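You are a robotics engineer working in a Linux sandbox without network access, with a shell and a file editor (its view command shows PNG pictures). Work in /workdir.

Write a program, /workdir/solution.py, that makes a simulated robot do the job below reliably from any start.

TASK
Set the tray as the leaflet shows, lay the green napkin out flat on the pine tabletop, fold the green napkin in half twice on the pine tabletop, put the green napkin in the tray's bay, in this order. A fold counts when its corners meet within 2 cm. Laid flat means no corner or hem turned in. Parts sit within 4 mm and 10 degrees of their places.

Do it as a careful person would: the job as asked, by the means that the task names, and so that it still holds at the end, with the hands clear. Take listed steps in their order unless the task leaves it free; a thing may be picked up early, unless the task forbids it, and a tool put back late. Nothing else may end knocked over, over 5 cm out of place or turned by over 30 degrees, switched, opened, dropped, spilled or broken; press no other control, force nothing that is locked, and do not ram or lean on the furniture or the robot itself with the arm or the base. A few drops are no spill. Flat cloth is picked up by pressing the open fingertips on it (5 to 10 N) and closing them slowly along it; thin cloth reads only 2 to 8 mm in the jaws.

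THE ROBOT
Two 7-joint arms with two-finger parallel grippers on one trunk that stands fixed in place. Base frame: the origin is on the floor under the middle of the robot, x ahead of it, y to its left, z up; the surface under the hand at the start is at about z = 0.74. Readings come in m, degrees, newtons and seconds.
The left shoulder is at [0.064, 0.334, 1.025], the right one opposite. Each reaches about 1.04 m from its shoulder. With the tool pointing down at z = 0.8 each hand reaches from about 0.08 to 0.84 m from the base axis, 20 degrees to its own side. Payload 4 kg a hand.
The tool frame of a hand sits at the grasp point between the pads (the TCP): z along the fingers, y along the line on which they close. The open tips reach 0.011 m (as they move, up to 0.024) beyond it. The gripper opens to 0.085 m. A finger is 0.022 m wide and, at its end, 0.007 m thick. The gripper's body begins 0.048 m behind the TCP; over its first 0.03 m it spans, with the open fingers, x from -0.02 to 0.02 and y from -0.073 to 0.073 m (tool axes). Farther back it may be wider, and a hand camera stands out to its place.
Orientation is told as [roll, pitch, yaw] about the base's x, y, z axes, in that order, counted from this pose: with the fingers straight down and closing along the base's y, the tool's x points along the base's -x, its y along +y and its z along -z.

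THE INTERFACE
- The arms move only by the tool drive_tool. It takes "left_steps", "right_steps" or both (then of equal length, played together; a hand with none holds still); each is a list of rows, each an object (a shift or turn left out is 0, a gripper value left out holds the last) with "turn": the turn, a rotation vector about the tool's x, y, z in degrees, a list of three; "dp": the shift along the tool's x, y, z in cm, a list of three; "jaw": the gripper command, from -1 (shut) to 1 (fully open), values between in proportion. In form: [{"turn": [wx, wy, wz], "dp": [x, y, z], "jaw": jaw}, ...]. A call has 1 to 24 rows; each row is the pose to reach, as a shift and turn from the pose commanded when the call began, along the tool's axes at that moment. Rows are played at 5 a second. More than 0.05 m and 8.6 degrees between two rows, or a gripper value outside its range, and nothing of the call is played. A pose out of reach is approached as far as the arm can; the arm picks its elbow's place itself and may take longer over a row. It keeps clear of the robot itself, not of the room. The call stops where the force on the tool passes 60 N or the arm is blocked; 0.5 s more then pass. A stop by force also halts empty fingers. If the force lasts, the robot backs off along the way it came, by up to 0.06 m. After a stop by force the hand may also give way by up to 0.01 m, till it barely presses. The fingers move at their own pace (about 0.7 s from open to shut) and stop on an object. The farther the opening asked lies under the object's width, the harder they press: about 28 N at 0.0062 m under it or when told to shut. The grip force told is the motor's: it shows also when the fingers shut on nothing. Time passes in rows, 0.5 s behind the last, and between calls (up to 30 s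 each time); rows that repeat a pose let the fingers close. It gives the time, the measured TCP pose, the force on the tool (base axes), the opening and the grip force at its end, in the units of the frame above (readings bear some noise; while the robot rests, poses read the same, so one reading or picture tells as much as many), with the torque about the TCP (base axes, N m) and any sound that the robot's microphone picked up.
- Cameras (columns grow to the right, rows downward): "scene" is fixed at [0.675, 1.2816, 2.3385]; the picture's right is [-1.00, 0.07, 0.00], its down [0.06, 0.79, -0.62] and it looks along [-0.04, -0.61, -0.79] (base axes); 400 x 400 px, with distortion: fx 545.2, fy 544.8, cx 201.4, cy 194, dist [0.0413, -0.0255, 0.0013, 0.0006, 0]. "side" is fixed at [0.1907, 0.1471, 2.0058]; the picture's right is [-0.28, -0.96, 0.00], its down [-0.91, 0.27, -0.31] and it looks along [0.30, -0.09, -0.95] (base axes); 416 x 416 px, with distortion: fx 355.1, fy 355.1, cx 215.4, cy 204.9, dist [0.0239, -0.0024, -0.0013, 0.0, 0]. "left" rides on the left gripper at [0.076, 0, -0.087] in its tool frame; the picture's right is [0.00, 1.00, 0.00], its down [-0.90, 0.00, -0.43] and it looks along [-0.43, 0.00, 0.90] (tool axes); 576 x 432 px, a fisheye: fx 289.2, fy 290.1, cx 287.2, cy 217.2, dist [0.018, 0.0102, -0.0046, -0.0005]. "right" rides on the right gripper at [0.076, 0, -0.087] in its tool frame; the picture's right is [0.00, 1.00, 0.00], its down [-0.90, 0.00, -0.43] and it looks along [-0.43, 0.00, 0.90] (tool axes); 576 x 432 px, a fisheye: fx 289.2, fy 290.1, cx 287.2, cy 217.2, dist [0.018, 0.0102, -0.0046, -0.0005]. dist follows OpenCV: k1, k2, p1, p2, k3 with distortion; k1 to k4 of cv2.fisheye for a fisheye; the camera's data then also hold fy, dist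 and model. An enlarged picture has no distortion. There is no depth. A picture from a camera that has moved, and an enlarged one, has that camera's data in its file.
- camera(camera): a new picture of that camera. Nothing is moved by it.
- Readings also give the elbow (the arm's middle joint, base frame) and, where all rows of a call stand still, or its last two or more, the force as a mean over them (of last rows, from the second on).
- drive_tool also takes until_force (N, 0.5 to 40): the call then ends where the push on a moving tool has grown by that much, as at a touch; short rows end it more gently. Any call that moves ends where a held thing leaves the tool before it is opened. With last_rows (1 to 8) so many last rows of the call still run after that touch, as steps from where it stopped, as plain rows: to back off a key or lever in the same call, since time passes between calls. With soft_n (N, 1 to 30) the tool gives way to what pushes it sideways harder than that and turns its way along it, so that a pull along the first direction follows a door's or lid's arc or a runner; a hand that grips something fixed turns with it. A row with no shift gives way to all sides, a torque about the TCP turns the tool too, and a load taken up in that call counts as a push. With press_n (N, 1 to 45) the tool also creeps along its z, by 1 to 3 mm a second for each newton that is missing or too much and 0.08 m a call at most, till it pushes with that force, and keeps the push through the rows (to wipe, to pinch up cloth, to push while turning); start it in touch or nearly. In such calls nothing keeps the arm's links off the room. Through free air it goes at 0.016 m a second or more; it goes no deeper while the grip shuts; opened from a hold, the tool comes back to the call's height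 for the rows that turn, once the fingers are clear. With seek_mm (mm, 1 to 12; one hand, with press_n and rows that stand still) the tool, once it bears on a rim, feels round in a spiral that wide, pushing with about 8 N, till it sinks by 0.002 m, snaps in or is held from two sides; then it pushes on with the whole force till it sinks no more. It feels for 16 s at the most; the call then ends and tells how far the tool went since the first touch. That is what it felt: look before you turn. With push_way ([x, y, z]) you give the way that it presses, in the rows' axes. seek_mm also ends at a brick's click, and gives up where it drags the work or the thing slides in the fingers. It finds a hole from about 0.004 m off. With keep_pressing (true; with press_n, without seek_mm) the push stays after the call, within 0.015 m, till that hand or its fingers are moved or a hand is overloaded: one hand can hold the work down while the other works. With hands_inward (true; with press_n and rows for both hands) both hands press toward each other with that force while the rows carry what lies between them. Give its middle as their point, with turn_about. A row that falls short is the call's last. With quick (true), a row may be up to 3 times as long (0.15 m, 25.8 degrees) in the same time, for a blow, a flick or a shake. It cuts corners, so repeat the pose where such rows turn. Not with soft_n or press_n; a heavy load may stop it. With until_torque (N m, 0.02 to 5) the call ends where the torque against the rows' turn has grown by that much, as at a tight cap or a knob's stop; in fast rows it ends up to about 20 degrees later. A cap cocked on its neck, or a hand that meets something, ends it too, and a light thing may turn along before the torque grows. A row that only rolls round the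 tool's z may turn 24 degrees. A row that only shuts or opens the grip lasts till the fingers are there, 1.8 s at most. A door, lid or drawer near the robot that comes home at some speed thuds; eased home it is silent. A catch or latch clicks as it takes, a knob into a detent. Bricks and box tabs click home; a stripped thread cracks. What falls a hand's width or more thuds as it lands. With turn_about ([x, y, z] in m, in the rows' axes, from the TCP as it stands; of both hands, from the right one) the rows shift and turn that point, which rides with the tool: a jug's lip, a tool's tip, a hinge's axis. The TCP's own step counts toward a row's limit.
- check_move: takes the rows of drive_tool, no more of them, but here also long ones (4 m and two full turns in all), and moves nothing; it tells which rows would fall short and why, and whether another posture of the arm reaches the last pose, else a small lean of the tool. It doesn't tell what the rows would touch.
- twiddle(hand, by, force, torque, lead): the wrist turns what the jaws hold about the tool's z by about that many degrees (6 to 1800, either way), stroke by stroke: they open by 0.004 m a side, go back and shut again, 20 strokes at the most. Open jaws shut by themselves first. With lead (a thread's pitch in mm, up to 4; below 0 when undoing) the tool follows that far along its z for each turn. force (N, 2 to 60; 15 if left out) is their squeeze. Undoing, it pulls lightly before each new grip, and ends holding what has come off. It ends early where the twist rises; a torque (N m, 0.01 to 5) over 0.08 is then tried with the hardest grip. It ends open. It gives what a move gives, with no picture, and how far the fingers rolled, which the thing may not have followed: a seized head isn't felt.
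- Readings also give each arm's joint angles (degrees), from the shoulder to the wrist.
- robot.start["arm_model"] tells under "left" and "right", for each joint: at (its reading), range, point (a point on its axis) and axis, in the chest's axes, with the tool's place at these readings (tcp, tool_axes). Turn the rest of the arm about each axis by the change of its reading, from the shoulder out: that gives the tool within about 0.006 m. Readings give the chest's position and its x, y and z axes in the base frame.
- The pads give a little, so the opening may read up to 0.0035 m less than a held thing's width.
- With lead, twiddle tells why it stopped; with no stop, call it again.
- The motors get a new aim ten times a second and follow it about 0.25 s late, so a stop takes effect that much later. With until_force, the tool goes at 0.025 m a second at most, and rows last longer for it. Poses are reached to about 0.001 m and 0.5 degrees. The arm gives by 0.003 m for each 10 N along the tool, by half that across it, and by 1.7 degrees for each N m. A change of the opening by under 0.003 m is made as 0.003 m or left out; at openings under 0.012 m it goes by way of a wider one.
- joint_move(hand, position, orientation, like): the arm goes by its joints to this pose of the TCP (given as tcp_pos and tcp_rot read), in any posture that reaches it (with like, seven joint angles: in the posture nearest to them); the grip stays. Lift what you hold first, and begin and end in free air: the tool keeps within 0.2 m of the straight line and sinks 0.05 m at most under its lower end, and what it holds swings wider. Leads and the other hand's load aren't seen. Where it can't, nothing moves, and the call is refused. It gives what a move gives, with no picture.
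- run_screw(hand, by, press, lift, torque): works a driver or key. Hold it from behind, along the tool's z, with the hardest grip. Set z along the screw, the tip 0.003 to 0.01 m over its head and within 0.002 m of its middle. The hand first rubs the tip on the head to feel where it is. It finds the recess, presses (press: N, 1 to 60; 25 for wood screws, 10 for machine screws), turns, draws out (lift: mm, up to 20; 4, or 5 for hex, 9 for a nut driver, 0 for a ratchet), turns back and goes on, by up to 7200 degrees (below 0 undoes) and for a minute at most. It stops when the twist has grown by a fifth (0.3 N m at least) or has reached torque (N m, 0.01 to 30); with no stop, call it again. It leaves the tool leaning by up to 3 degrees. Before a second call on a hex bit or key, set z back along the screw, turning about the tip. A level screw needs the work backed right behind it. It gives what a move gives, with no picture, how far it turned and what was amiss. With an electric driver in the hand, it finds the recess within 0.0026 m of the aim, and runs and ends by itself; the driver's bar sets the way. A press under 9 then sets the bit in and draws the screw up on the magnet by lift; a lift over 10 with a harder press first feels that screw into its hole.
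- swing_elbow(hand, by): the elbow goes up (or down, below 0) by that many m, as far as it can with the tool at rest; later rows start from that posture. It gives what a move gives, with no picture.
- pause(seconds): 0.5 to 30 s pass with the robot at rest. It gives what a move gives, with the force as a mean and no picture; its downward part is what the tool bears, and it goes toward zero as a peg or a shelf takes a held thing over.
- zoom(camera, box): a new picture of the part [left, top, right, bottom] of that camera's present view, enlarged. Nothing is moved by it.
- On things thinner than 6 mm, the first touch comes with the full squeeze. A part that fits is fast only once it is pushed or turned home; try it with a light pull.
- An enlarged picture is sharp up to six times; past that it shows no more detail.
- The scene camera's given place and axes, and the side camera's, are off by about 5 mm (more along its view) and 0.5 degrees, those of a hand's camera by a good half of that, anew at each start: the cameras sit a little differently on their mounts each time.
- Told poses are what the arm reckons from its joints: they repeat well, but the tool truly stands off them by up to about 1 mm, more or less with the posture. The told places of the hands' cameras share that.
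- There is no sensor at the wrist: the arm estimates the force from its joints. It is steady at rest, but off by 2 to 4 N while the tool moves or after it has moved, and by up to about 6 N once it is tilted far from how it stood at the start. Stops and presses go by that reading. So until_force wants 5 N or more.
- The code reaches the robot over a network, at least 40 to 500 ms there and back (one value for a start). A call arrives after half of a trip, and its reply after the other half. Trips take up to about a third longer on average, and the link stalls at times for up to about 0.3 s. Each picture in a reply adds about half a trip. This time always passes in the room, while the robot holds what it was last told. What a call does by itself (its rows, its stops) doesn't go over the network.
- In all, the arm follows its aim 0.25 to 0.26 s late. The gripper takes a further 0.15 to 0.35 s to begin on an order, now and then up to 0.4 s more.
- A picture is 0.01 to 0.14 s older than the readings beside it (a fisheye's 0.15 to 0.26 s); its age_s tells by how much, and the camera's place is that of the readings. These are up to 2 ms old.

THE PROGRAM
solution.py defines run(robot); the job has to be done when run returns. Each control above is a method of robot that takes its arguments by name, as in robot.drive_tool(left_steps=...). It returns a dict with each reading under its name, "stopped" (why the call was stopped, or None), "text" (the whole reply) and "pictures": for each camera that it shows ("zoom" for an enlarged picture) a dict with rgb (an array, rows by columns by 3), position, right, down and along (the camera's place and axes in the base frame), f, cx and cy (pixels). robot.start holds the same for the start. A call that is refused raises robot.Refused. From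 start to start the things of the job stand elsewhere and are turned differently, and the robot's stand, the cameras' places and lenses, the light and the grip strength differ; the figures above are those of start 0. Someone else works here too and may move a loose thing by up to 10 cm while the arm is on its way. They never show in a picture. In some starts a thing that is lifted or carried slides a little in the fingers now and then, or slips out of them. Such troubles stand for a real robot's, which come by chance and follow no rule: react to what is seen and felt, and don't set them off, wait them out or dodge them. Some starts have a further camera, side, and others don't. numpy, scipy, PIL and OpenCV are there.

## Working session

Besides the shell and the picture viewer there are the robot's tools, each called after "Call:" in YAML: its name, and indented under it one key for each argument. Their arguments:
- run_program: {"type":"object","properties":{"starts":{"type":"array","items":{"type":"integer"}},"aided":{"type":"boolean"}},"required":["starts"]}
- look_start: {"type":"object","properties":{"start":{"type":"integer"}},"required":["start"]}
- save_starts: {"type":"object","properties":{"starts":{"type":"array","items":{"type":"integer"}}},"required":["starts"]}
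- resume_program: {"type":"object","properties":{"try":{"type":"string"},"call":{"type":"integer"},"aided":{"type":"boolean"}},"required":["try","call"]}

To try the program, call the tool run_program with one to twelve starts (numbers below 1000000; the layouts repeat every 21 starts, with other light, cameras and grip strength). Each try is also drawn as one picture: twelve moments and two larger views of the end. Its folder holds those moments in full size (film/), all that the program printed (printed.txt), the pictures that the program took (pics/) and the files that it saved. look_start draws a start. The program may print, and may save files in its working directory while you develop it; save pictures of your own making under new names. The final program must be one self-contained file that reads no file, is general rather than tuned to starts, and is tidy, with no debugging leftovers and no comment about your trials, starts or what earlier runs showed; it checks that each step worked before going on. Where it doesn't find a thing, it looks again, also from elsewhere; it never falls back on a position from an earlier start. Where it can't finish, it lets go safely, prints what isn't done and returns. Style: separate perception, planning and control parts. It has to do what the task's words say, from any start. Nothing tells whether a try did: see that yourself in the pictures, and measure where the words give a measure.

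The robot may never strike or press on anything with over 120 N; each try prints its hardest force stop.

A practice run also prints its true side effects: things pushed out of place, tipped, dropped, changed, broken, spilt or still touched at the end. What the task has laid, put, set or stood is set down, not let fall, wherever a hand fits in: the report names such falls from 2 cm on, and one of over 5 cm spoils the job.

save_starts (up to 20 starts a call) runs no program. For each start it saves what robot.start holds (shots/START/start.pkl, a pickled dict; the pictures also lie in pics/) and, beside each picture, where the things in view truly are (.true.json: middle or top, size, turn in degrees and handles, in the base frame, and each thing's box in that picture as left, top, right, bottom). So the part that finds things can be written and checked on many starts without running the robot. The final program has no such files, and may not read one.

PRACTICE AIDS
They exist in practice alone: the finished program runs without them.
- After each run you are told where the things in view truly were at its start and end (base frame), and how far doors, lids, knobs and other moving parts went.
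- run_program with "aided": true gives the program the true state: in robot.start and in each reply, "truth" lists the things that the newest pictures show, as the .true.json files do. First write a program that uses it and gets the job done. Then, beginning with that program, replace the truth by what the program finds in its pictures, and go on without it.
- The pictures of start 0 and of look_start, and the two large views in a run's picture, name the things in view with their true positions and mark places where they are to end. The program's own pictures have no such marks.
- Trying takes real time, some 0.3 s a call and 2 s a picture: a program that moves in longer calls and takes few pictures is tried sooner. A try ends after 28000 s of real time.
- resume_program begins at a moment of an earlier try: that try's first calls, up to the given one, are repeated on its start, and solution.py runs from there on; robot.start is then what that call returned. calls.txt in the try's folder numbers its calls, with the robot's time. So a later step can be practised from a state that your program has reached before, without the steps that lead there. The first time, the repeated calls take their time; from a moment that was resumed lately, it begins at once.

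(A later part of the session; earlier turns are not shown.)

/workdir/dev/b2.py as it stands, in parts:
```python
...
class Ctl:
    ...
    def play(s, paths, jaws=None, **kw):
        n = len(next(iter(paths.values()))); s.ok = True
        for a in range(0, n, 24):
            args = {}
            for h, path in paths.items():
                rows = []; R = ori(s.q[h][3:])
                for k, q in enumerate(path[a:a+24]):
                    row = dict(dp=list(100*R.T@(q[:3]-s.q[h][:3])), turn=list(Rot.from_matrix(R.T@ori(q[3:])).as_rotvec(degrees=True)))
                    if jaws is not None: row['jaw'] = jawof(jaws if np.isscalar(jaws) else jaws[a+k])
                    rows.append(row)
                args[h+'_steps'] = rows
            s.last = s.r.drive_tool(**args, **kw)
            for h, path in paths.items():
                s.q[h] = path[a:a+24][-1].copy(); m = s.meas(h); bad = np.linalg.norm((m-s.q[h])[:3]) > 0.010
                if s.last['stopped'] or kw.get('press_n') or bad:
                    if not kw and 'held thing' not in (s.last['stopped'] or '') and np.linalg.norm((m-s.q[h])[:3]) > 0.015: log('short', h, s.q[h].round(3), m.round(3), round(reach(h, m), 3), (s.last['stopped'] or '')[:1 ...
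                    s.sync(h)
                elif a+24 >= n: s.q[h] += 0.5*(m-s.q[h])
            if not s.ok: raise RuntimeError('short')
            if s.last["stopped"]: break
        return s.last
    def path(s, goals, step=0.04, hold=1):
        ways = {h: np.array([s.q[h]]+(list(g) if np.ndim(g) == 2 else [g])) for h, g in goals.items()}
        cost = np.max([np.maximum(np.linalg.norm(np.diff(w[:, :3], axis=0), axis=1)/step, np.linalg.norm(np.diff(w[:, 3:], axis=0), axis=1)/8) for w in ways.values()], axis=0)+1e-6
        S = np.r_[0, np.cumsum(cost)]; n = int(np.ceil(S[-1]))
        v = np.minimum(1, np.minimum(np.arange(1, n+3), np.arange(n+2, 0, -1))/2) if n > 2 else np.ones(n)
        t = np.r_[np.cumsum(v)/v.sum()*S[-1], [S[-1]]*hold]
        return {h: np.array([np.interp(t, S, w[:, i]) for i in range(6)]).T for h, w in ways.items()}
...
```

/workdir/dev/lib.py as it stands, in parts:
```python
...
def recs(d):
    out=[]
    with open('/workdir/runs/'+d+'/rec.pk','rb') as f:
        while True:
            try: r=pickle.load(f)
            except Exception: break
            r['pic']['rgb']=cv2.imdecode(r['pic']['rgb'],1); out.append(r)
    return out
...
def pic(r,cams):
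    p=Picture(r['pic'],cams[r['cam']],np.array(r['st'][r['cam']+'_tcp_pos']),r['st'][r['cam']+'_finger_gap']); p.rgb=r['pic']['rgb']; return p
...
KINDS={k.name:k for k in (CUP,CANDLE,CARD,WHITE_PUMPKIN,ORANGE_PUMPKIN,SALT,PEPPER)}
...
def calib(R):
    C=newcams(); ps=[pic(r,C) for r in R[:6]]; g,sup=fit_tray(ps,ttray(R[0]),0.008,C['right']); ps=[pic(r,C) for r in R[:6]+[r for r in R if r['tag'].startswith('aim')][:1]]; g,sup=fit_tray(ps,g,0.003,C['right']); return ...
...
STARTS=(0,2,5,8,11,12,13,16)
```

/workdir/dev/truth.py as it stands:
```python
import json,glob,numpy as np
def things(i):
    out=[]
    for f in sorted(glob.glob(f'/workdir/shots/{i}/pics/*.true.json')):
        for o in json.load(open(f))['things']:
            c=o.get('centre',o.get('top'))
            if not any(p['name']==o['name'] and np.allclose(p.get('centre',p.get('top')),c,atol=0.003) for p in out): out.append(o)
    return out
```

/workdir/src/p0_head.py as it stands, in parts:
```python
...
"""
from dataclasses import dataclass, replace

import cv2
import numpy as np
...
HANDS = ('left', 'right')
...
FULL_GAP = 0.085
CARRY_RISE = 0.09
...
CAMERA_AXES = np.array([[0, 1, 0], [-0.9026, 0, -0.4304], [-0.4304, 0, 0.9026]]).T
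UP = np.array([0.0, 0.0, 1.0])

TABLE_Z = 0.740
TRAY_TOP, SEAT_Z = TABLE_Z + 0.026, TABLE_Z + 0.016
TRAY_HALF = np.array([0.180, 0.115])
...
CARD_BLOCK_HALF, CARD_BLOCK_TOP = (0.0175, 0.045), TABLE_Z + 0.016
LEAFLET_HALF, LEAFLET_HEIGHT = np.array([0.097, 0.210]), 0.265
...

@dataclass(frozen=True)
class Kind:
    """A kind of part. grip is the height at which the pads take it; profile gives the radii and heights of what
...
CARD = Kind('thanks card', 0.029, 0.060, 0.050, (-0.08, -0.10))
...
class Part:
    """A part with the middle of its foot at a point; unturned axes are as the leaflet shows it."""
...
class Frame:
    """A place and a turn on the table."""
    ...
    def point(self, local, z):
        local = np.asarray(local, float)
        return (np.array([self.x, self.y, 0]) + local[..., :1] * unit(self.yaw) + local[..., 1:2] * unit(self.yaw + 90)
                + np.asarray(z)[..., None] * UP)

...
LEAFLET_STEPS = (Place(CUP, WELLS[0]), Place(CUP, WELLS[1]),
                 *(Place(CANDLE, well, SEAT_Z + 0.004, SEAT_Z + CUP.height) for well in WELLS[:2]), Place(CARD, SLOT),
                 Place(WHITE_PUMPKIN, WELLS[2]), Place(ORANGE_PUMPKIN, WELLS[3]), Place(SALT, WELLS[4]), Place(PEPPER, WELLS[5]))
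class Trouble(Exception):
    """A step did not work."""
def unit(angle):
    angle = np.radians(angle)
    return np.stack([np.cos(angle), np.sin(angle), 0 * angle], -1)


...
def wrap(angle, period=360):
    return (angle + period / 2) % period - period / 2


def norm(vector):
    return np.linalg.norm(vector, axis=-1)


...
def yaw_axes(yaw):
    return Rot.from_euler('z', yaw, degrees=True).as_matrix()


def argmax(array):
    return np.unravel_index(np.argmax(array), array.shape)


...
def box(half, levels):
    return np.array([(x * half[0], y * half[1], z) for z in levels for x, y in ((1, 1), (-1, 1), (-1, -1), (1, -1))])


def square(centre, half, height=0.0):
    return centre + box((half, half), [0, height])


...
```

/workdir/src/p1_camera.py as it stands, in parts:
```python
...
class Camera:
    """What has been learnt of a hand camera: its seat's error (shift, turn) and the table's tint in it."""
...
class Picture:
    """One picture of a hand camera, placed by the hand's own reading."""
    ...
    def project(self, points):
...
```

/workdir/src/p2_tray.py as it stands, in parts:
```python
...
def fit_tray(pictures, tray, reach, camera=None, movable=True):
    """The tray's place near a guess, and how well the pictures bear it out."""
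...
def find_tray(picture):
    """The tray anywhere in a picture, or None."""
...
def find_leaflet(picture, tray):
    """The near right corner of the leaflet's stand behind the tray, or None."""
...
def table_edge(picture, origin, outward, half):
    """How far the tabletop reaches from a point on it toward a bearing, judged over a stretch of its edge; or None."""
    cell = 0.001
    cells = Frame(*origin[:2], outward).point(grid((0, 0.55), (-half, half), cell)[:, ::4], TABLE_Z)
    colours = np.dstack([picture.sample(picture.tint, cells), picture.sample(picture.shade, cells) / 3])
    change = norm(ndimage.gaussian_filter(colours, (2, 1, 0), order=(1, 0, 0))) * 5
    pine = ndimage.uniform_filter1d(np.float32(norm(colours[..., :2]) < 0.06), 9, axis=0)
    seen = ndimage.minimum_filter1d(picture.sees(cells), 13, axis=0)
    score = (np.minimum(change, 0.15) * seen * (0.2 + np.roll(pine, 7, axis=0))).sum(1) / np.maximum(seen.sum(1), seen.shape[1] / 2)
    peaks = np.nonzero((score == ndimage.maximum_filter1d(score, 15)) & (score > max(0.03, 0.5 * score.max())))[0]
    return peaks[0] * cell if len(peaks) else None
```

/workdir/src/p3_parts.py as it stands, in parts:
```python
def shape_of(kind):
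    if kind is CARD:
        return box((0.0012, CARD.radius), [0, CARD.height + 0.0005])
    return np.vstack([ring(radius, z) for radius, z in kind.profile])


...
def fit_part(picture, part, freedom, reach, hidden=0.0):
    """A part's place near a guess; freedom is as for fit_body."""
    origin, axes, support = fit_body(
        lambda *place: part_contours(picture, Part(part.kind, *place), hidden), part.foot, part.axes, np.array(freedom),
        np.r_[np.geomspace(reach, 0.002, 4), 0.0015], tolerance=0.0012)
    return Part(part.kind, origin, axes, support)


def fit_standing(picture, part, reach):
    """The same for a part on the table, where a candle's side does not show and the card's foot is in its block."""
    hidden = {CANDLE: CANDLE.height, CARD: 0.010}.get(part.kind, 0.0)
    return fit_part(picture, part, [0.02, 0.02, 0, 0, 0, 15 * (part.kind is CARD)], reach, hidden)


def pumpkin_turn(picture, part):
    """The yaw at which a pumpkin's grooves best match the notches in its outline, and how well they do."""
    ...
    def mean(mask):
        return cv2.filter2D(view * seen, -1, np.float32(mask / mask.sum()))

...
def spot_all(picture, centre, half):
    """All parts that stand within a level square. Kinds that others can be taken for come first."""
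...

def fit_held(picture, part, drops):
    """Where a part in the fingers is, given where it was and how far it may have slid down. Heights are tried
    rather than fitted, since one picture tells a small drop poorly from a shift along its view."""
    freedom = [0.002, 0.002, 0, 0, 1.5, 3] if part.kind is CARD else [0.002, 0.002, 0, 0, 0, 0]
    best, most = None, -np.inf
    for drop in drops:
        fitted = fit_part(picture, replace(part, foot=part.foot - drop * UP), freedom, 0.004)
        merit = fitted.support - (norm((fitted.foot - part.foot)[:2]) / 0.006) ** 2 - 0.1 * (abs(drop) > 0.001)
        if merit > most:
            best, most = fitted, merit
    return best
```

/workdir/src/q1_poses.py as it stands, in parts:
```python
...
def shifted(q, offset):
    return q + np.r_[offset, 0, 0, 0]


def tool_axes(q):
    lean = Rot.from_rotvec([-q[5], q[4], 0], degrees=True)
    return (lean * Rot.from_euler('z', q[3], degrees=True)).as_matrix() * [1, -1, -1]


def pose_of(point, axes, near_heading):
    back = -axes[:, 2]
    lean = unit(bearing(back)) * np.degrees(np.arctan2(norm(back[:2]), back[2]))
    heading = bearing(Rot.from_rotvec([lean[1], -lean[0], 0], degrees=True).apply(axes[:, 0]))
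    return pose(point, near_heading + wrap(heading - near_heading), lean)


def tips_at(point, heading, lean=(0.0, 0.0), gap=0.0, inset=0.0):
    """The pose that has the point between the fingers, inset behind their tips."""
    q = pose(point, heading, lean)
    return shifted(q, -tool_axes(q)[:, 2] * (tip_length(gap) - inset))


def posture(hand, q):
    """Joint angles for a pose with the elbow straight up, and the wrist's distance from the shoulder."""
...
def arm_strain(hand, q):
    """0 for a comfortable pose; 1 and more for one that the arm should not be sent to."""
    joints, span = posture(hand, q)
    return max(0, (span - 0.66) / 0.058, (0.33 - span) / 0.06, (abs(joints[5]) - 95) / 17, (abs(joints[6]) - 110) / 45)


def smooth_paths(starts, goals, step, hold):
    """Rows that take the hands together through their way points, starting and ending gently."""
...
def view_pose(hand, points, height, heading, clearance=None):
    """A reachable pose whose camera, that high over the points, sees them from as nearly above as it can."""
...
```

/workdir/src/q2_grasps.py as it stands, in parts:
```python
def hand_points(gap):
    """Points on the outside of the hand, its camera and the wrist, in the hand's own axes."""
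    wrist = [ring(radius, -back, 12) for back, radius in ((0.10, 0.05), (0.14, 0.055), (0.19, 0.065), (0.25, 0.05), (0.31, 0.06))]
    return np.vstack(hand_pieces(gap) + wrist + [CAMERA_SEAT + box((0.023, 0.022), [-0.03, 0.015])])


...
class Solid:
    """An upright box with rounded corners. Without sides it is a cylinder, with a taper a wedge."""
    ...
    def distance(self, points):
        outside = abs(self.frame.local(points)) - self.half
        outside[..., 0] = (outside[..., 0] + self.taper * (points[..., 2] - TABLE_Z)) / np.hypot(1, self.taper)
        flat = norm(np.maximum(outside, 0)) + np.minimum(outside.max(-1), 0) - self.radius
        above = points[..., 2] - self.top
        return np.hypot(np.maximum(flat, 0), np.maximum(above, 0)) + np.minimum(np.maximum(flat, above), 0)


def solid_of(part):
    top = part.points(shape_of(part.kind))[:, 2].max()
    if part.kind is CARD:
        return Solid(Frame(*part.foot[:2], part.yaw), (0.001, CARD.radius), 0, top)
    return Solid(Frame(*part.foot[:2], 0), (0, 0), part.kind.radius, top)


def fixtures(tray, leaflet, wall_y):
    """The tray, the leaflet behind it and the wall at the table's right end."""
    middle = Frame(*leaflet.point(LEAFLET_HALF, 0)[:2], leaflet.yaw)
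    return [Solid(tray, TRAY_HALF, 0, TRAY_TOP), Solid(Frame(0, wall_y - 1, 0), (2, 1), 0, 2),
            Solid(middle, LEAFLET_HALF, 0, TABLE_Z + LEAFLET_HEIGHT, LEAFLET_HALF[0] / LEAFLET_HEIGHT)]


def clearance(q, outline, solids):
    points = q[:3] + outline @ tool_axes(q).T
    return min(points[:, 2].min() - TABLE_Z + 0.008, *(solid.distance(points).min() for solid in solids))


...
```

```bash
cd /workdir
python - <<'E'
p='src/p2_tray.py'; s=open(p).read()
s=s.replace('''    score = (np.minimum(change, 0.15) * seen * (0.2 + np.roll(pine, 7, axis=0))).sum(1) / np.maximum(seen.sum(1), seen.shape[1] / 2)
    peaks = np.nonzero((score == ndimage.maximum_filter1d(score, 15)) & (score > max(0.03, 0.5 * score.max())))[0]
    return peaks[0] * cell if len(peaks) else None
''','''    count = np.maximum(seen.sum(1), seen.shape[1] / 3)
    share = ((change > 0.04) * seen * np.roll(pine, 7, axis=0)).sum(1) / count
    if share.max() < 0.5:
        return None
    first = np.argmax(share > 0.8 * share.max())
    return (first + np.argmax((np.minimum(change, 0.5) * seen).sum(1)[first:first + 8])) * cell
''')
open(p,'w').write(s)
p='src/p3_parts.py'; s=open(p).read()
s=s[:s.index('def fit_held')]+'''def fit_held(picture, part):
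    """A part's place in the fingers near a guess, whose height is taken as known."""
    fitted = fit_part(picture, part, [0.002, 0.002, 0, 0, 1.5, 4] if part.kind is CARD else [0.002, 0.002, 0, 0, 0, 0], 0.004)
    return replace(fitted, axes=yaw_axes(fitted.yaw))


def fit_seated(picture, place, tray):
    """The part that shows in a seat, and whether it sits there as it should."""
    goal = place.part(tray)
    part = fit_part(picture, goal, [0.005, 0.005, 0, 0, 0, 5 * (goal.kind is CARD)], 0.004, place.rim - place.floor)
    if part.kind.grooves:
        part = replace(part, axes=yaw_axes(pumpkin_turn(picture, part)[0]))
    return part, part.support > 0.5 and norm(part.foot - goal.foot) < 0.0035 and abs(wrap(part.yaw - goal.yaw)) < 7
'''
open(p,'w').write(s)

p='src/q2_grasps.py'; s=open(p).read()
s=s[:s.index('@dataclass(frozen=True)\nclass Grasp')]+'''def route(start, goal, outline, solids):
    """Way points for the right hand that keep it clear of the solids, by as small a detour as will do."""
    def cost(way):
        poses = np.vstack([np.linspace(a, b, 7)[1:] for a, b in zip([start] + way, way)])
        crowding = sum(max(0, 0.02 - clearance(q, outline, solids)) for q in poses) / len(way)
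        strain = max(arm_strain('right', q) for q in poses)
        return 20 * crowding + norm(np.diff([start] + way, axis=0)[:, :3]).sum() + 10 * max(0, strain - 1)

    detours = [np.array([-back, 0, rise]) for back in (0, 0.05, 0.10, 0.16) for rise in (0, 0.05, 0.10)][1:]
    if cost([goal]) < norm((goal - start)[:3]) + 0.02:
        return [goal]
    return min([[goal]] + [[shifted((start + goal) / 2, detour), goal] for detour in detours]
               + [[shifted(start, detour), shifted(goal, detour), goal] for detour in detours], key=cost)


@dataclass(frozen=True)
class Grasp:
    """How the hand takes a part: the width between its pads, its heading at the pick, its pitch, and its turn on the way."""
    width: float
    heading: float
    pitch: float
    turn: float = 0.0

    @property
    def open_gap(self):
        return max(self.width + 0.011, 0.02)

    @property
    def loose_gap(self):
        return max(self.width + 0.006, 0.013)

    def pose(self, part):
        return tips_at(part.foot + part.kind.grip * UP, self.heading, self.pitch * unit(self.heading), self.width, inset=0.011)


def stance_cost(part, grasp, outline, solids):
    """How awkward it is to hold a part thus; infinite where the arm or the neighbours forbid it."""
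    q = grasp.pose(part)
    strain = max(arm_strain('right', shifted(q, rise * UP)) for rise in (0, CARRY_RISE))
    if strain >= 1:
        return np.inf
    room = clearance(q, outline, solids)
    return np.inf if room < 0.002 else strain ** 2 + 4 * max(0, 1 - room / 0.012) ** 2


def plan_grasp(part, goal, solids):
    """The least awkward grasp that serves both to pick a part up and to set it down at its goal, or None.
    A card may be taken by its edges or by its faces."""
    ways = [(2 * part.kind.radius, np.r_[-150:181:10])]
    if part.kind is CARD:
        ways = [(2 * CARD.radius, part.yaw + np.r_[-180, 0, 180]), (0.002, part.yaw + np.r_[-90, 90])]
    turn = wrap(goal.yaw - part.yaw)
    turns = [turn, turn - 360 * np.sign(turn)] if part.kind is CARD or part.kind.grooves else [None]
    best, least = None, np.inf
    for pitch, (width, headings) in product((0, -10, -20, 10, -28, 20, -35, -42, 30, 38, -50, -57), ways):
        cost = (pitch / 25) ** 2 * (2 if pitch > 0 else 1)
        if cost >= least:
            continue
        grasps = [Grasp(width, heading, pitch) for heading in headings]
        pick_outline, place_outline = hand_points(grasps[0].open_gap), hand_points(grasps[0].loose_gap)
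        picks = np.array([stance_cost(part, grasp, pick_outline, solids) for grasp in grasps])
        for turn in turns:
            ends = headings + (turn or 0)
            places = np.array([stance_cost(goal, Grasp(width, heading, pitch), place_outline, solids) for heading in ends])
            total = cost + picks[:, None] + places + (abs(ends - headings[:, None]) + abs(ends - goal.yaw)) / 200
            if turn is not None:
                total = np.where(np.eye(len(headings)), total, np.inf)
            i, j = argmax(-total)
            if total[i, j] < least:
                best, least = replace(grasps[i], turn=ends[j] - headings[i]), total[i, j]
    return best


def in_hand(part, q):
    """A part's place in the axes of a hand that holds it."""
    axes = tool_axes(q)
    return replace(part, foot=(part.foot - q[:3]) @ axes, axes=axes.T @ part.axes)


def in_room(held, q):
    axes = tool_axes(q)
    return replace(held, foot=q[:3] + axes @ held.foot, axes=axes @ held.axes)


def pose_for(held, goal, near_heading):
    """The pose that brings a held part to a goal."""
    axes = goal.axes @ held.axes.T
    return pose_of(goal.foot - axes @ held.foot, axes, near_heading)
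'''
open(p,'w').write(s)
p='src/p0_head.py'; s=open(p).read()
s=s.replace("from dataclasses import dataclass, replace\n","from dataclasses import dataclass, replace\nfrom itertools import product\n")
open(p,'w').write(s)
E
cat > dev/t9.py <<'E'
import sys,time; sys.path.insert(0,'/workdir/dev')
from lib import *
from truth import things
for s in STARTS:
    R=recs('027_start%d'%s); C,g=calib(R); o=g.point((0,-0.26),0)
    print(s,[(lambda a,b:(a and round(a*1000-215),b and round(b*1000-160)))(table_edge(pic(r,C),o,180,.13),table_edge(pic(r,C),o,-90,.2)) for r in R[:3]])
for s in range(21):
    T=things(s); t=[o for o in T if o['name']=='guest tray'][0]['centre']; tray=Frame(t[0],t[1],0); ly=-0.014 if s==13 else -0.035 if s==1 else -0.103 if s==19 else -0.142 if s==8 else -0.09
    parts=[Part(KINDS[o['name']],np.r_[o['centre'][:2],o['foot_top_z'][0]],yaw_axes(wrap(o['yaw']+90))) for o in T if o['name'] in KINDS]
    card=[p for p in parts if p.kind is CARD][0]
    fixed=fixtures(tray,Frame(t[0]+.203,t[1]+ly,0),t[1]-.47)+[Solid(Frame(*card.foot[:2],card.yaw),(.0175,.045),0,.756)]; done=[]; out=[]; t0=time.time()
    for pl in LEAFLET_STEPS[:5]:
        kind=pl.kind; c=[p for p in parts if p.kind is kind]
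        if not c: out.append('-'); continue
        part=min(c,key=lambda p:p.foot[0]); parts.remove(part); goal=pl.part(tray)
        if kind is CARD:
            g=plan_grasp(part,goal,fixed+[solid_of(p) for p in parts+done]); out.append(g and '%.3f %d/%d/%d'%(g.width,g.heading-part.yaw,g.pitch,g.turn))
        done.append(goal)
    print(s,*out,round(time.time()-t0,1),end=' | ')
E
time python dev/t9.py
```

```text
0 [(10, 10), (11, 9), (None, 10)]
2 [(10, 10), (11, 10), (None, 10)]
5 [(11, 11), (11, 10), (None, 10)]
8 [(10, 10), (10, 10), (None, 9)]
11 [(9, 10), (11, 9), (None, 10)]
12 [(10, 11), (11, 9), (None, 10)]
13 [(11, 11), (11, 11), (None, 10)]
16 [(11, 11), (11, 9), (None, 10)]
0 0.058 0/0/-5 0.0 | 1 0.058 0/-20/-3 0.1 | 2 0.058 0/-28/11 0.1 | 3 0.058 0/-20/20 0.1 | 4 0.058 0/-10/-21 0.0 | 5 0.058 0/-28/-34 0.1 | 6 0.058 0/-10/3 0.1 | 7 0.058 0/-10/1 0.0 | 8 0.058 0/-10/22 0.1 | 9 0.058 0/-10/26 0.0 | 10 0.058 0/0/-8 0.0 | 11 0.002 90/-28/37 0.2 | 12 0.058 0/0/1 0.0 | 13 0.058 0/-20/36 0.1 | 14 0.058 0/-10/6 0.0 | 15 0.058 0/-10/19 0.0 | 16 0.058 0/0/0 0.0 | 17 0.058 0/-10/24 0.0 | 18 0.058 0/-20/-2 0.1 | 19 0.058 0/-10/-39 0.1 | 20 0.058 0/-10/6 0.0 | 
real	0m25.344s
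user	0m25.262s
sys	0m0.228s
```

```bash
cd /workdir && cat > src/r1_arms.py <<'E'


# ======================================================================================================
# Control
# ======================================================================================================

class Arms:
    """Moves the hands through poses and takes pictures with their cameras."""

    def __init__(self, robot):
        self.robot = robot
        self.reading = robot.start
        self.heading = dict.fromkeys(HANDS, 0.0)
        self.camera = {hand: Camera(np.zeros(6)) for hand in HANDS}

    def call(self, control, **arguments):
        try:
            return getattr(self.robot, control)(**arguments)
        except self.robot.Refused as refusal:
            raise Trouble(f'{control} was refused: {refusal}') from None

    def pose(self, hand):
        axes = Rot.from_euler('xyz', self.reading[hand + '_tcp_rot'], degrees=True).as_matrix() * [-1, 1, -1]
        return pose_of(self.reading[hand + '_tcp_pos'], axes, self.heading[hand])

    def gap(self, hand):
        return self.reading[hand + '_finger_gap']

    def grips(self, hand):
        return self.reading[hand + '_grasp_force'] > 12

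    def stopped(self):
        return self.reading['stopped'] or ''

    def play(self, paths, gap=None, **options):
        """Plays rows of poses, in as many calls as they need, up to the first stop."""
        base = {hand: self.pose(hand) for hand in paths}
        jaw = {} if gap is None else {'jaw': float(np.clip(2 * gap / FULL_GAP - 1, -1, 1))}
        count = len(next(iter(paths.values())))
        for rows in np.array_split(np.arange(count), -(-count // 24)):
            steps = {}
            for hand, path in paths.items():
                back = tool_axes(base[hand]).T
                steps[hand + '_steps'] = [
                    dict(dp=(100 * back @ (path[row][:3] - base[hand][:3])).tolist(),
                         turn=Rot.from_matrix(back @ tool_axes(path[row])).as_rotvec(degrees=True).tolist(), **jaw)
                    for row in rows]
                self.heading[hand] = (base[hand][3] + path[rows[-1]][3]) / 2
                base[hand] = path[rows[-1]]
            self.reading = self.call('drive_tool', **steps, **options)
            for hand in paths:
                self.heading[hand] = self.pose(hand)[3]
                if options:
                    base[hand] = self.pose(hand)
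            if self.stopped() or any(norm((self.pose(hand) - base[hand])[:3]) > 0.02 for hand in paths):
                break

    def move(self, goals, gap=None, step=0.04, hold=0, **options):
        """Takes hands through poses: {hand: pose or poses}, or a list of such with one pose a hand.
        It ends early, without complaint, at a touch that the options ask for or where a held thing is lost."""
        if isinstance(goals, list):
            goals = {hand: [goal[hand] for goal in goals] for hand in goals[0]}
        goals = {hand: np.atleast_2d(goal) for hand, goal in goals.items()}
        paths = smooth_paths({hand: self.pose(hand) for hand in goals}, goals, step, hold)
        self.play(paths, gap, **options)
        if options:
            return
        if 'held thing' in self.stopped():
            if gap is None:
                return
            done = np.argmin(sum(norm((path - self.pose(hand))[:, :3]) for hand, path in paths.items()))
            self.play({hand: path[done:] for hand, path in paths.items()}, gap)
        for hand, goal in goals.items():
            if norm((self.pose(hand) - goal[-1])[:3]) > 0.015:
                raise Trouble(f'the {hand} hand fell short of its goal: {self.stopped() or "out of reach"}')

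    def shift(self, hands, offset, **options):
        self.move({hand: shifted(self.pose(hand), offset) for hand in hands}, **options)

    def wait(self, hands, rows, gap=None, **options):
        self.play({hand: [self.pose(hand)] * rows for hand in hands}, gap, **options)

    def shut(self, hands):
        for rows in (3, 1, 1, 1):
            self.wait(hands, rows, 0.0)
            if not self.stopped() and all(self.grips(hand) for hand in hands):
                return

    def reseat(self, hand, q):
        """Goes to a pose in free air by the joints, so that the elbow ends up and the wrist unwound."""
        turn = Rot.from_matrix(tool_axes(q) * [-1, 1, -1]).as_euler('xyz', degrees=True)
        self.reading = self.call('joint_move', hand=hand, position=q[:3].tolist(), orientation=turn.tolist(),
                                 like=posture(hand, q)[0].tolist())
        self.heading[hand] = q[3]

    def raise_elbow(self, hand):
        if abs(self.reading[hand + '_joint angles'][2]) > 35:
            self.reading = self.call('swing_elbow', hand=hand, by=0.2)

    def look(self, hand):
        return self._picture(hand, self.call('camera', camera=hand)['pictures'][hand])

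    def zoom(self, hand, points):
        """An enlarged picture of the part of the hand camera's view that holds the points."""
        axes = tool_axes(self.pose(hand)) @ CAMERA_AXES
        view = self._picture(hand, {**self.robot.start['pictures'][hand], **dict(zip(('right', 'down', 'along'), axes.T))})
        pixels = view.project(np.reshape(points, (-1, 3)))
        half = np.clip(np.ptp(pixels, axis=0).max() / 2, 20, view.height / 2)
        middle = np.clip((pixels.min(0) + pixels.max(0)) / 2, half, [view.width - half, view.height - half])
        return self._picture(hand, self.call('zoom', camera=hand, box=np.r_[middle - half, middle + half].tolist())['pictures']['zoom'])

    def _picture(self, hand, data):
        return Picture(data, self.camera[hand], self.pose(hand)[:3], self.gap(hand))
E
cat > src/r2_bench.py <<'E'


class Bench:
    """Takes the cameras to where they see things, and keeps what they have shown of the table."""

    def __init__(self, arms):
        self.arms = arms
        self.tray = self.leaflet = self.card_block = self.near_edge = self.right_edge = None
        self.loose, self.filled = [], []

    def solids(self, but=None):
        """Everything that the hands have to keep clear of."""
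        solids = [Solid(self.tray, TRAY_HALF, 0, TRAY_TOP)]
        solids += [solid_of(part) for part in self.loose + [place.part(self.tray) for place in self.filled] if part is not but]
        if self.card_block:
            solids.append(Solid(self.card_block, CARD_BLOCK_HALF, 0, CARD_BLOCK_TOP))
        if self.leaflet:
            solids.append(leaflet_solid(self.leaflet))
        if self.right_edge is not None:
            solids.append(wall_beyond(self.right_edge))
        return solids

    def travel(self, hand, q, gap=None, load=None):
        """Moves a hand round what stands in its way, with the points of its load if it has one."""
        outline = hand_points(gap or self.arms.gap(hand))
        if load is not None:
            outline = np.vstack([outline, load])
        self.arms.raise_elbow(hand)
        self.arms.move({hand: route(hand, self.arms.pose(hand), q, outline, self.solids())}, gap, hold=1)

    def view(self, hand, points, height, heading=0):
        outline, solids = hand_points(FULL_GAP), self.solids()
        for rise, turn in product((0, 0.05, 0.12), (0, -45, 45)):
            q = view_pose(hand, points, height + rise, heading + turn, lambda q: clearance(q, outline, solids))
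            if q is not None:
                return self.travel(hand, q, FULL_GAP)
        raise Trouble(f'the {hand} hand cannot get a view of {np.mean(points, axis=0).round(2)}')

    def park(self, hand):
        self.travel(hand, REST[hand], FULL_GAP)

    def get_bearings(self):
        """Finds the tray, the leaflet and the table's edges, and corrects the seats of both cameras on the tray."""
        for hand in HANDS:
            self.arms.reseat(hand, REST[hand])
        pictures = [self.locate_tray()]
        beside = self.tray.point((0, -TRAY_HALF[1] - 0.14), TABLE_Z)
        for offset in ((-0.08, 0), (0.18, 0), (0.10, -0.05), (-0.15, -0.05)):
            self.view('right', square(beside + np.r_[offset, 0], 0.14), 0.39)
            pictures.append(self.arms.look('right'))
            self.leaflet = find_leaflet(pictures[-1], self.tray) if offset[0] > 0 else self.leaflet
            edges = self._edges(pictures, beside)
            if self.leaflet and edges:
                break
        else:
            raise Trouble("the leaflet or the table's edges were not found")
        self.near_edge, self.right_edge = edges
        pictures += [self._tray_picture('right', 0.19, 0), self._tray_picture('right', 0.28, -70)]
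        self.tray = fit_tray(pictures, self.tray, 0.008, self.arms.camera['right'])[0]
        self.near_edge, self.right_edge = self._edges(pictures[:-2], beside) or edges
        self.park('right')
        self.view('left', square(self.tray.point((0, 0.15), TABLE_Z), 0.2), 0.40)
        pictures = [self.arms.look('left'), self._tray_picture('left', 0.18, -20)]
        fit_tray(pictures, self.tray, 0.008, self.arms.camera['left'], movable=False)
        self.park('left')

    def locate_tray(self):
        """Looks over the table from above until the tray shows; returns that picture."""
        for x, y in ((0.45, -0.25), (0.55, -0.10), (0.35, -0.10), (0.50, -0.40)):
            self.arms.move({'right': pose([x, y, 1.15], 0, (-15, 0))}, FULL_GAP, hold=1)
            picture = self.arms.look('right')
            tray = find_tray(picture)
            if tray:
                self.tray = tray
                return picture
        raise Trouble('the tray was not found')

    def check_tray(self, picture):
        """Takes the tray's place anew from a close picture; tells whether it showed where it was thought to be."""
        tray, support = fit_tray([picture], self.tray, 0.006)
        if support > 0.25:
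            self.tray = tray
        return support > 0.25

    def inspect(self, centre, half, height):
        """Looks at a level square and takes the parts standing there for all that it holds."""
        points = square(centre, half + 0.02, 0.06)
        self.view('right', points, height)
        picture = self.arms.zoom('right', points)
        found = [part for part in spot_all(picture, centre, half) if self._may_stand(part)]
        self.loose = found + [part for part in self.loose if abs(part.foot - centre)[:2].max() > half - 0.01
                              and all(norm(part.foot - other.foot) > 0.025 for other in found)]

    def search(self, kind):
        """Inspects the table square by square, beginning beside the tray, until a part of a kind is known."""
        for y in np.r_[0.15:0.75:0.24]:
            for x in np.r_[0.12:0.55:0.18]:
                self.inspect(np.array([self.near_edge + x, self.right_edge + y, TABLE_Z]), 0.135, 0.30)
            if any(part.kind is kind for part in self.loose):
                return
        raise Trouble(f'no {kind.name} was found standing on the table')

    def _may_stand(self, part):
        """Whether a find is a part, rather than a print on the leaflet or something in the tray seen at a wrong height."""
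        return all(solid.distance(part.foot[None])[0] > 0.005 for solid in (leaflet_solid(self.leaflet), self.solids()[0]))

    def _tray_picture(self, hand, height, heading):
        points = self.tray.point((0.115, 0), TRAY_TOP) + box((0.075, 0.125), [0])
        self.view(hand, points, height, heading)
        return self.arms.zoom(hand, points)

    @staticmethod
    def _edges(pictures, origin):
        reaches = [[reach for picture in pictures if (reach := table_edge(picture, origin, outward, half))]
                   for outward, half in ((180, 0.13), (-90, 0.2))]
        return all(reaches) and (origin[0] - np.median(reaches[0]), origin[1] - np.median(reaches[1]))
E
cat > src/r3_tray.py <<'E'


class TrayJob:
    """Sets the parts into the tray with the right hand, in the leaflet's order."""

    def __init__(self, bench):
        self.bench, self.arms = bench, bench.arms

    def run(self):
        for place in LEAFLET_STEPS:
            for _ in range(5):
                if self.fill(place):
                    self.bench.filled.append(place)
                    break
            else:
                raise Trouble(f'the {place.kind.name} could not be set')

    def fill(self, place):
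        """One attempt to fetch a part and seat it; tells whether it sits."""
        part = self.sight(place.kind)
        grasp = plan_grasp(part, place.part(self.bench.tray), self.bench.solids(but=part))
        if grasp is None:
            raise Trouble(f'the hand has no room to take the {part.kind.name}')
        part = self.approach(part, grasp)
        held = part and self.pick(part, grasp)
        if not held:
            return False
        if not self.seat(held, grasp, place):
            self.withdraw(grasp.open_gap)
            return False
        self.withdraw(grasp.loose_gap)
        return self.verify(place)

    def sight(self, kind):
        """The nearest loose part of a kind, as a close look from above shows it."""
        bench = self.bench
        for _ in range(4):
            if not any(part.kind is kind for part in bench.loose):
                bench.search(kind)
            guess = min((part for part in bench.loose if part.kind is kind), key=lambda part: part.foot[0])
            centre = guess.foot - (0.006 * UP if kind is CARD else 0)
            bench.inspect(centre, 0.075, 0.20)
            part = next((part for part in bench.loose if part.kind is kind and norm(part.foot - guess.foot) < 0.025), None)
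            if part and kind.grooves:
                picture = self.arms.zoom('right', square(part.foot, 0.04, 0.04))
                fitted = fit_standing(picture, part, 0.003)
                return self.renew(part, replace(fitted, axes=yaw_axes(pumpkin_turn(picture, fitted)[0])))
            if part:
                return part
            if not any(part.kind is kind and norm(part.foot - guess.foot) < 0.1 for part in bench.loose):
                bench.inspect(centre, 0.14, 0.30)
        raise Trouble(f'the {kind.name} did not show in a close look')

    def renew(self, old, new):
        self.bench.loose[self.bench.loose.index(old)] = new
        return new

    def approach(self, part, grasp):
        """Brings the open hand over a part; returns the part as seen from there, or None if it is no longer there."""
        over = shifted(grasp.pose(part), (part.kind.height - part.kind.grip + 0.035) * UP)
        self.bench.travel('right', shifted(over, 0.04 * UP), FULL_GAP)
        self.arms.move({'right': over}, grasp.open_gap if grasp.width > 0.01 else FULL_GAP, hold=1)
        seen = fit_standing(self.arms.zoom('right', square(part.foot, 0.04, 0.07)), part, 0.005)
        if seen.support < 0.55 or norm(seen.foot - part.foot) > 0.005 or abs(wrap(seen.yaw - part.yaw)) > 5:
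            self.arms.shift(['right'], 0.04 * UP)
            return None
        return self.renew(part, seen)

    def pick(self, part, grasp):
        """Takes a part and lifts it; returns its place in the hand, or None."""
        arms, q = self.arms, grasp.pose(part)
        if abs(arms.gap('right') - grasp.open_gap) > 0.004:
            arms.wait(['right'], 3, grasp.open_gap)
        arms.move({'right': [shifted(q, (arms.pose('right') - q)[2] * 0.8 * UP), q]}, step=0.01, hold=1, until_force=10)
        if not arms.stopped():
            arms.shut(['right'])
        if not self.holds(grasp):
            self.withdraw(grasp.open_gap)
            return None
        self.bench.loose.remove(part)
        if part.kind is CARD and part.foot[2] < CARD_BLOCK_TOP - 0.005:
            self.bench.card_block = Frame(*part.foot[:2], part.yaw)
        held = in_hand(part, arms.pose('right'))
        held.foot[1] = 0
        arms.shift(['right'], 0.02 * UP, step=0.01)
        if self.holds(grasp):
            arms.move({'right': shifted(q, (SEAT_Z + CARRY_RISE - part.foot[2]) * UP)}, step=0.03)
        return held

    def holds(self, grasp):
        gap = self.arms.gap('right')
        return self.arms.grips('right') and abs(gap - grasp.width) < 0.004 and gap > 0.0003 and 'held thing' not in self.arms.stopped()

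    def seat(self, held, grasp, place):
        """Carries a held part to its seat and lowers it until it stands there; tells whether it is still held."""
        arms, bench = self.arms, self.bench
        part = in_room(held, arms.pose('right'))
        yaw = part.yaw + grasp.turn - bench.tray.yaw
        if place.kind is CARD:
            yaw = 180 * round(yaw / 180)

        def goal(height, nudge=(0, 0)):
            seated = place.part(bench.tray, yaw)
            return pose_for(held, replace(seated, foot=np.r_[seated.foot[:2] + nudge, height]), grasp.heading + grasp.turn)

        def touch(nudge):
            """Lowers the part from over the rim until it bears on something; returns the height of its foot."""
            arms.move({'right': [shifted(arms.pose('right'), max(0, place.rim + 0.003 - foot()) * UP), goal(place.rim + 0.003, nudge)]},
                      step=0.01, hold=1, until_force=8) if foot() > place.rim + 0.01 else arms.move(
                {'right': [shifted(arms.pose('right'), max(0, place.rim + 0.004 - foot()) * UP), goal(place.rim + 0.004, nudge)]}, step=0.01, hold=1)
            if not arms.stopped():
                arms.move({'right': goal(place.floor - 0.008, nudge)}, step=0.005, until_force=6)
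            return foot()

        def foot():
            return in_room(held, arms.pose('right')).foot[2]

        if self.holds(grasp):
            bench.travel('right', goal(SEAT_Z + CARRY_RISE), load=held.points(shape_of(held.kind)))
        if self.holds(grasp):
            arms.move({'right': goal(place.rim + 0.024)}, step=0.03, hold=1)
        if not self.holds(grasp):
            return False
        held = self.aim(held, 0.002)
        for attempt, nudge in enumerate(NUDGES):
            height = touch(nudge)
            if not self.holds(grasp) or height < place.floor + 0.003 or place.kind.grooves:
                return self.holds(grasp)
            if attempt % 3 == 0:
                arms.shift(['right'], (place.rim - place.floor + 0.004) * UP, step=0.015)
                arms.shift(['right'], [-0.005, 0, 0])
                arms.shift(['right'], (height - foot() - 0.004) * UP, step=0.005, until_force=6)
                if foot() < height + 0.03 and self.holds(grasp):
                    part = in_room(held, arms.pose('right'))
                    held = self.aim(in_hand(replace(part, foot=np.r_[part.foot[:2], place.rim]), arms.pose('right')), 0.004)
        raise Trouble(f'the {place.kind.name} does not go into its seat')

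    def aim(self, held, leeway):
        """Measures the tray and the part in the fingers in one picture, so that the camera's errors cancel."""
        q = self.arms.pose('right')
        part = in_room(held, q)
        picture = self.arms.zoom('right', square(part.foot, 0.06, part.kind.height))
        if not self.bench.check_tray(picture):
            raise Trouble('the tray is not where it was')
        seen = fit_held(picture, part)
        return in_hand(seen, q) if seen.support > 0.55 and norm(seen.foot - part.foot) < leeway else held

    def withdraw(self, gap):
        """Opens the fingers and raises them over the parts."""
        self.arms.wait(['right'], 3, gap)
        q = self.arms.pose('right')
        self.arms.move({'right': [shifted(q, 0.02 * UP), shifted(q, max(0.03, TABLE_Z + 0.14 - q[2]) * UP)]}, gap, step=0.025)

    def verify(self, place):
        """Looks at a seat from above; a part that is there but does not sit right counts as loose again."""
        points = square(place.part(self.bench.tray).foot, 0.05, place.kind.height)
        self.bench.view('right', points, 0.18)
        picture = self.arms.zoom('right', points)
        self.bench.check_tray(picture)
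        part, sits = fit_seated(picture, place, self.bench.tray)
        if not sits and part.support > 0.5:
            self.bench.loose.append(part)
        return sits
E
python - <<'E'
p='/workdir/src/q2_grasps.py'; s=open(p).read()
a=s.index('def fixtures'); b=s.index('def clearance')
s=s[:a]+'''def leaflet_solid(corner):
    middle = Frame(*corner.point(LEAFLET_HALF, 0)[:2], corner.yaw)
    return Solid(middle, LEAFLET_HALF, 0, TABLE_Z + LEAFLET_HEIGHT, LEAFLET_HALF[0] / LEAFLET_HEIGHT)


def wall_beyond(right_edge):
    return Solid(Frame(0, right_edge - WALL_GAP - 1, 0), (2, 1), 0, 2)


'''+s[b:]
s=s.replace("def route(start, goal","def route(hand, start, goal").replace("Way points for the right hand that","Way points for a hand that").replace("max(arm_strain('right', q) for q in poses)","max(arm_strain(hand, q) for q in poses)")
open(p,'w').write(s)
p='/workdir/src/p0_head.py'; s=open(p).read()
s=s.replace("TABLE_Z = 0.740\n","TABLE_Z, WALL_GAP = 0.740, 0.04\n")
open(p,'w').write(s)
E
```

```text
(no output)
```

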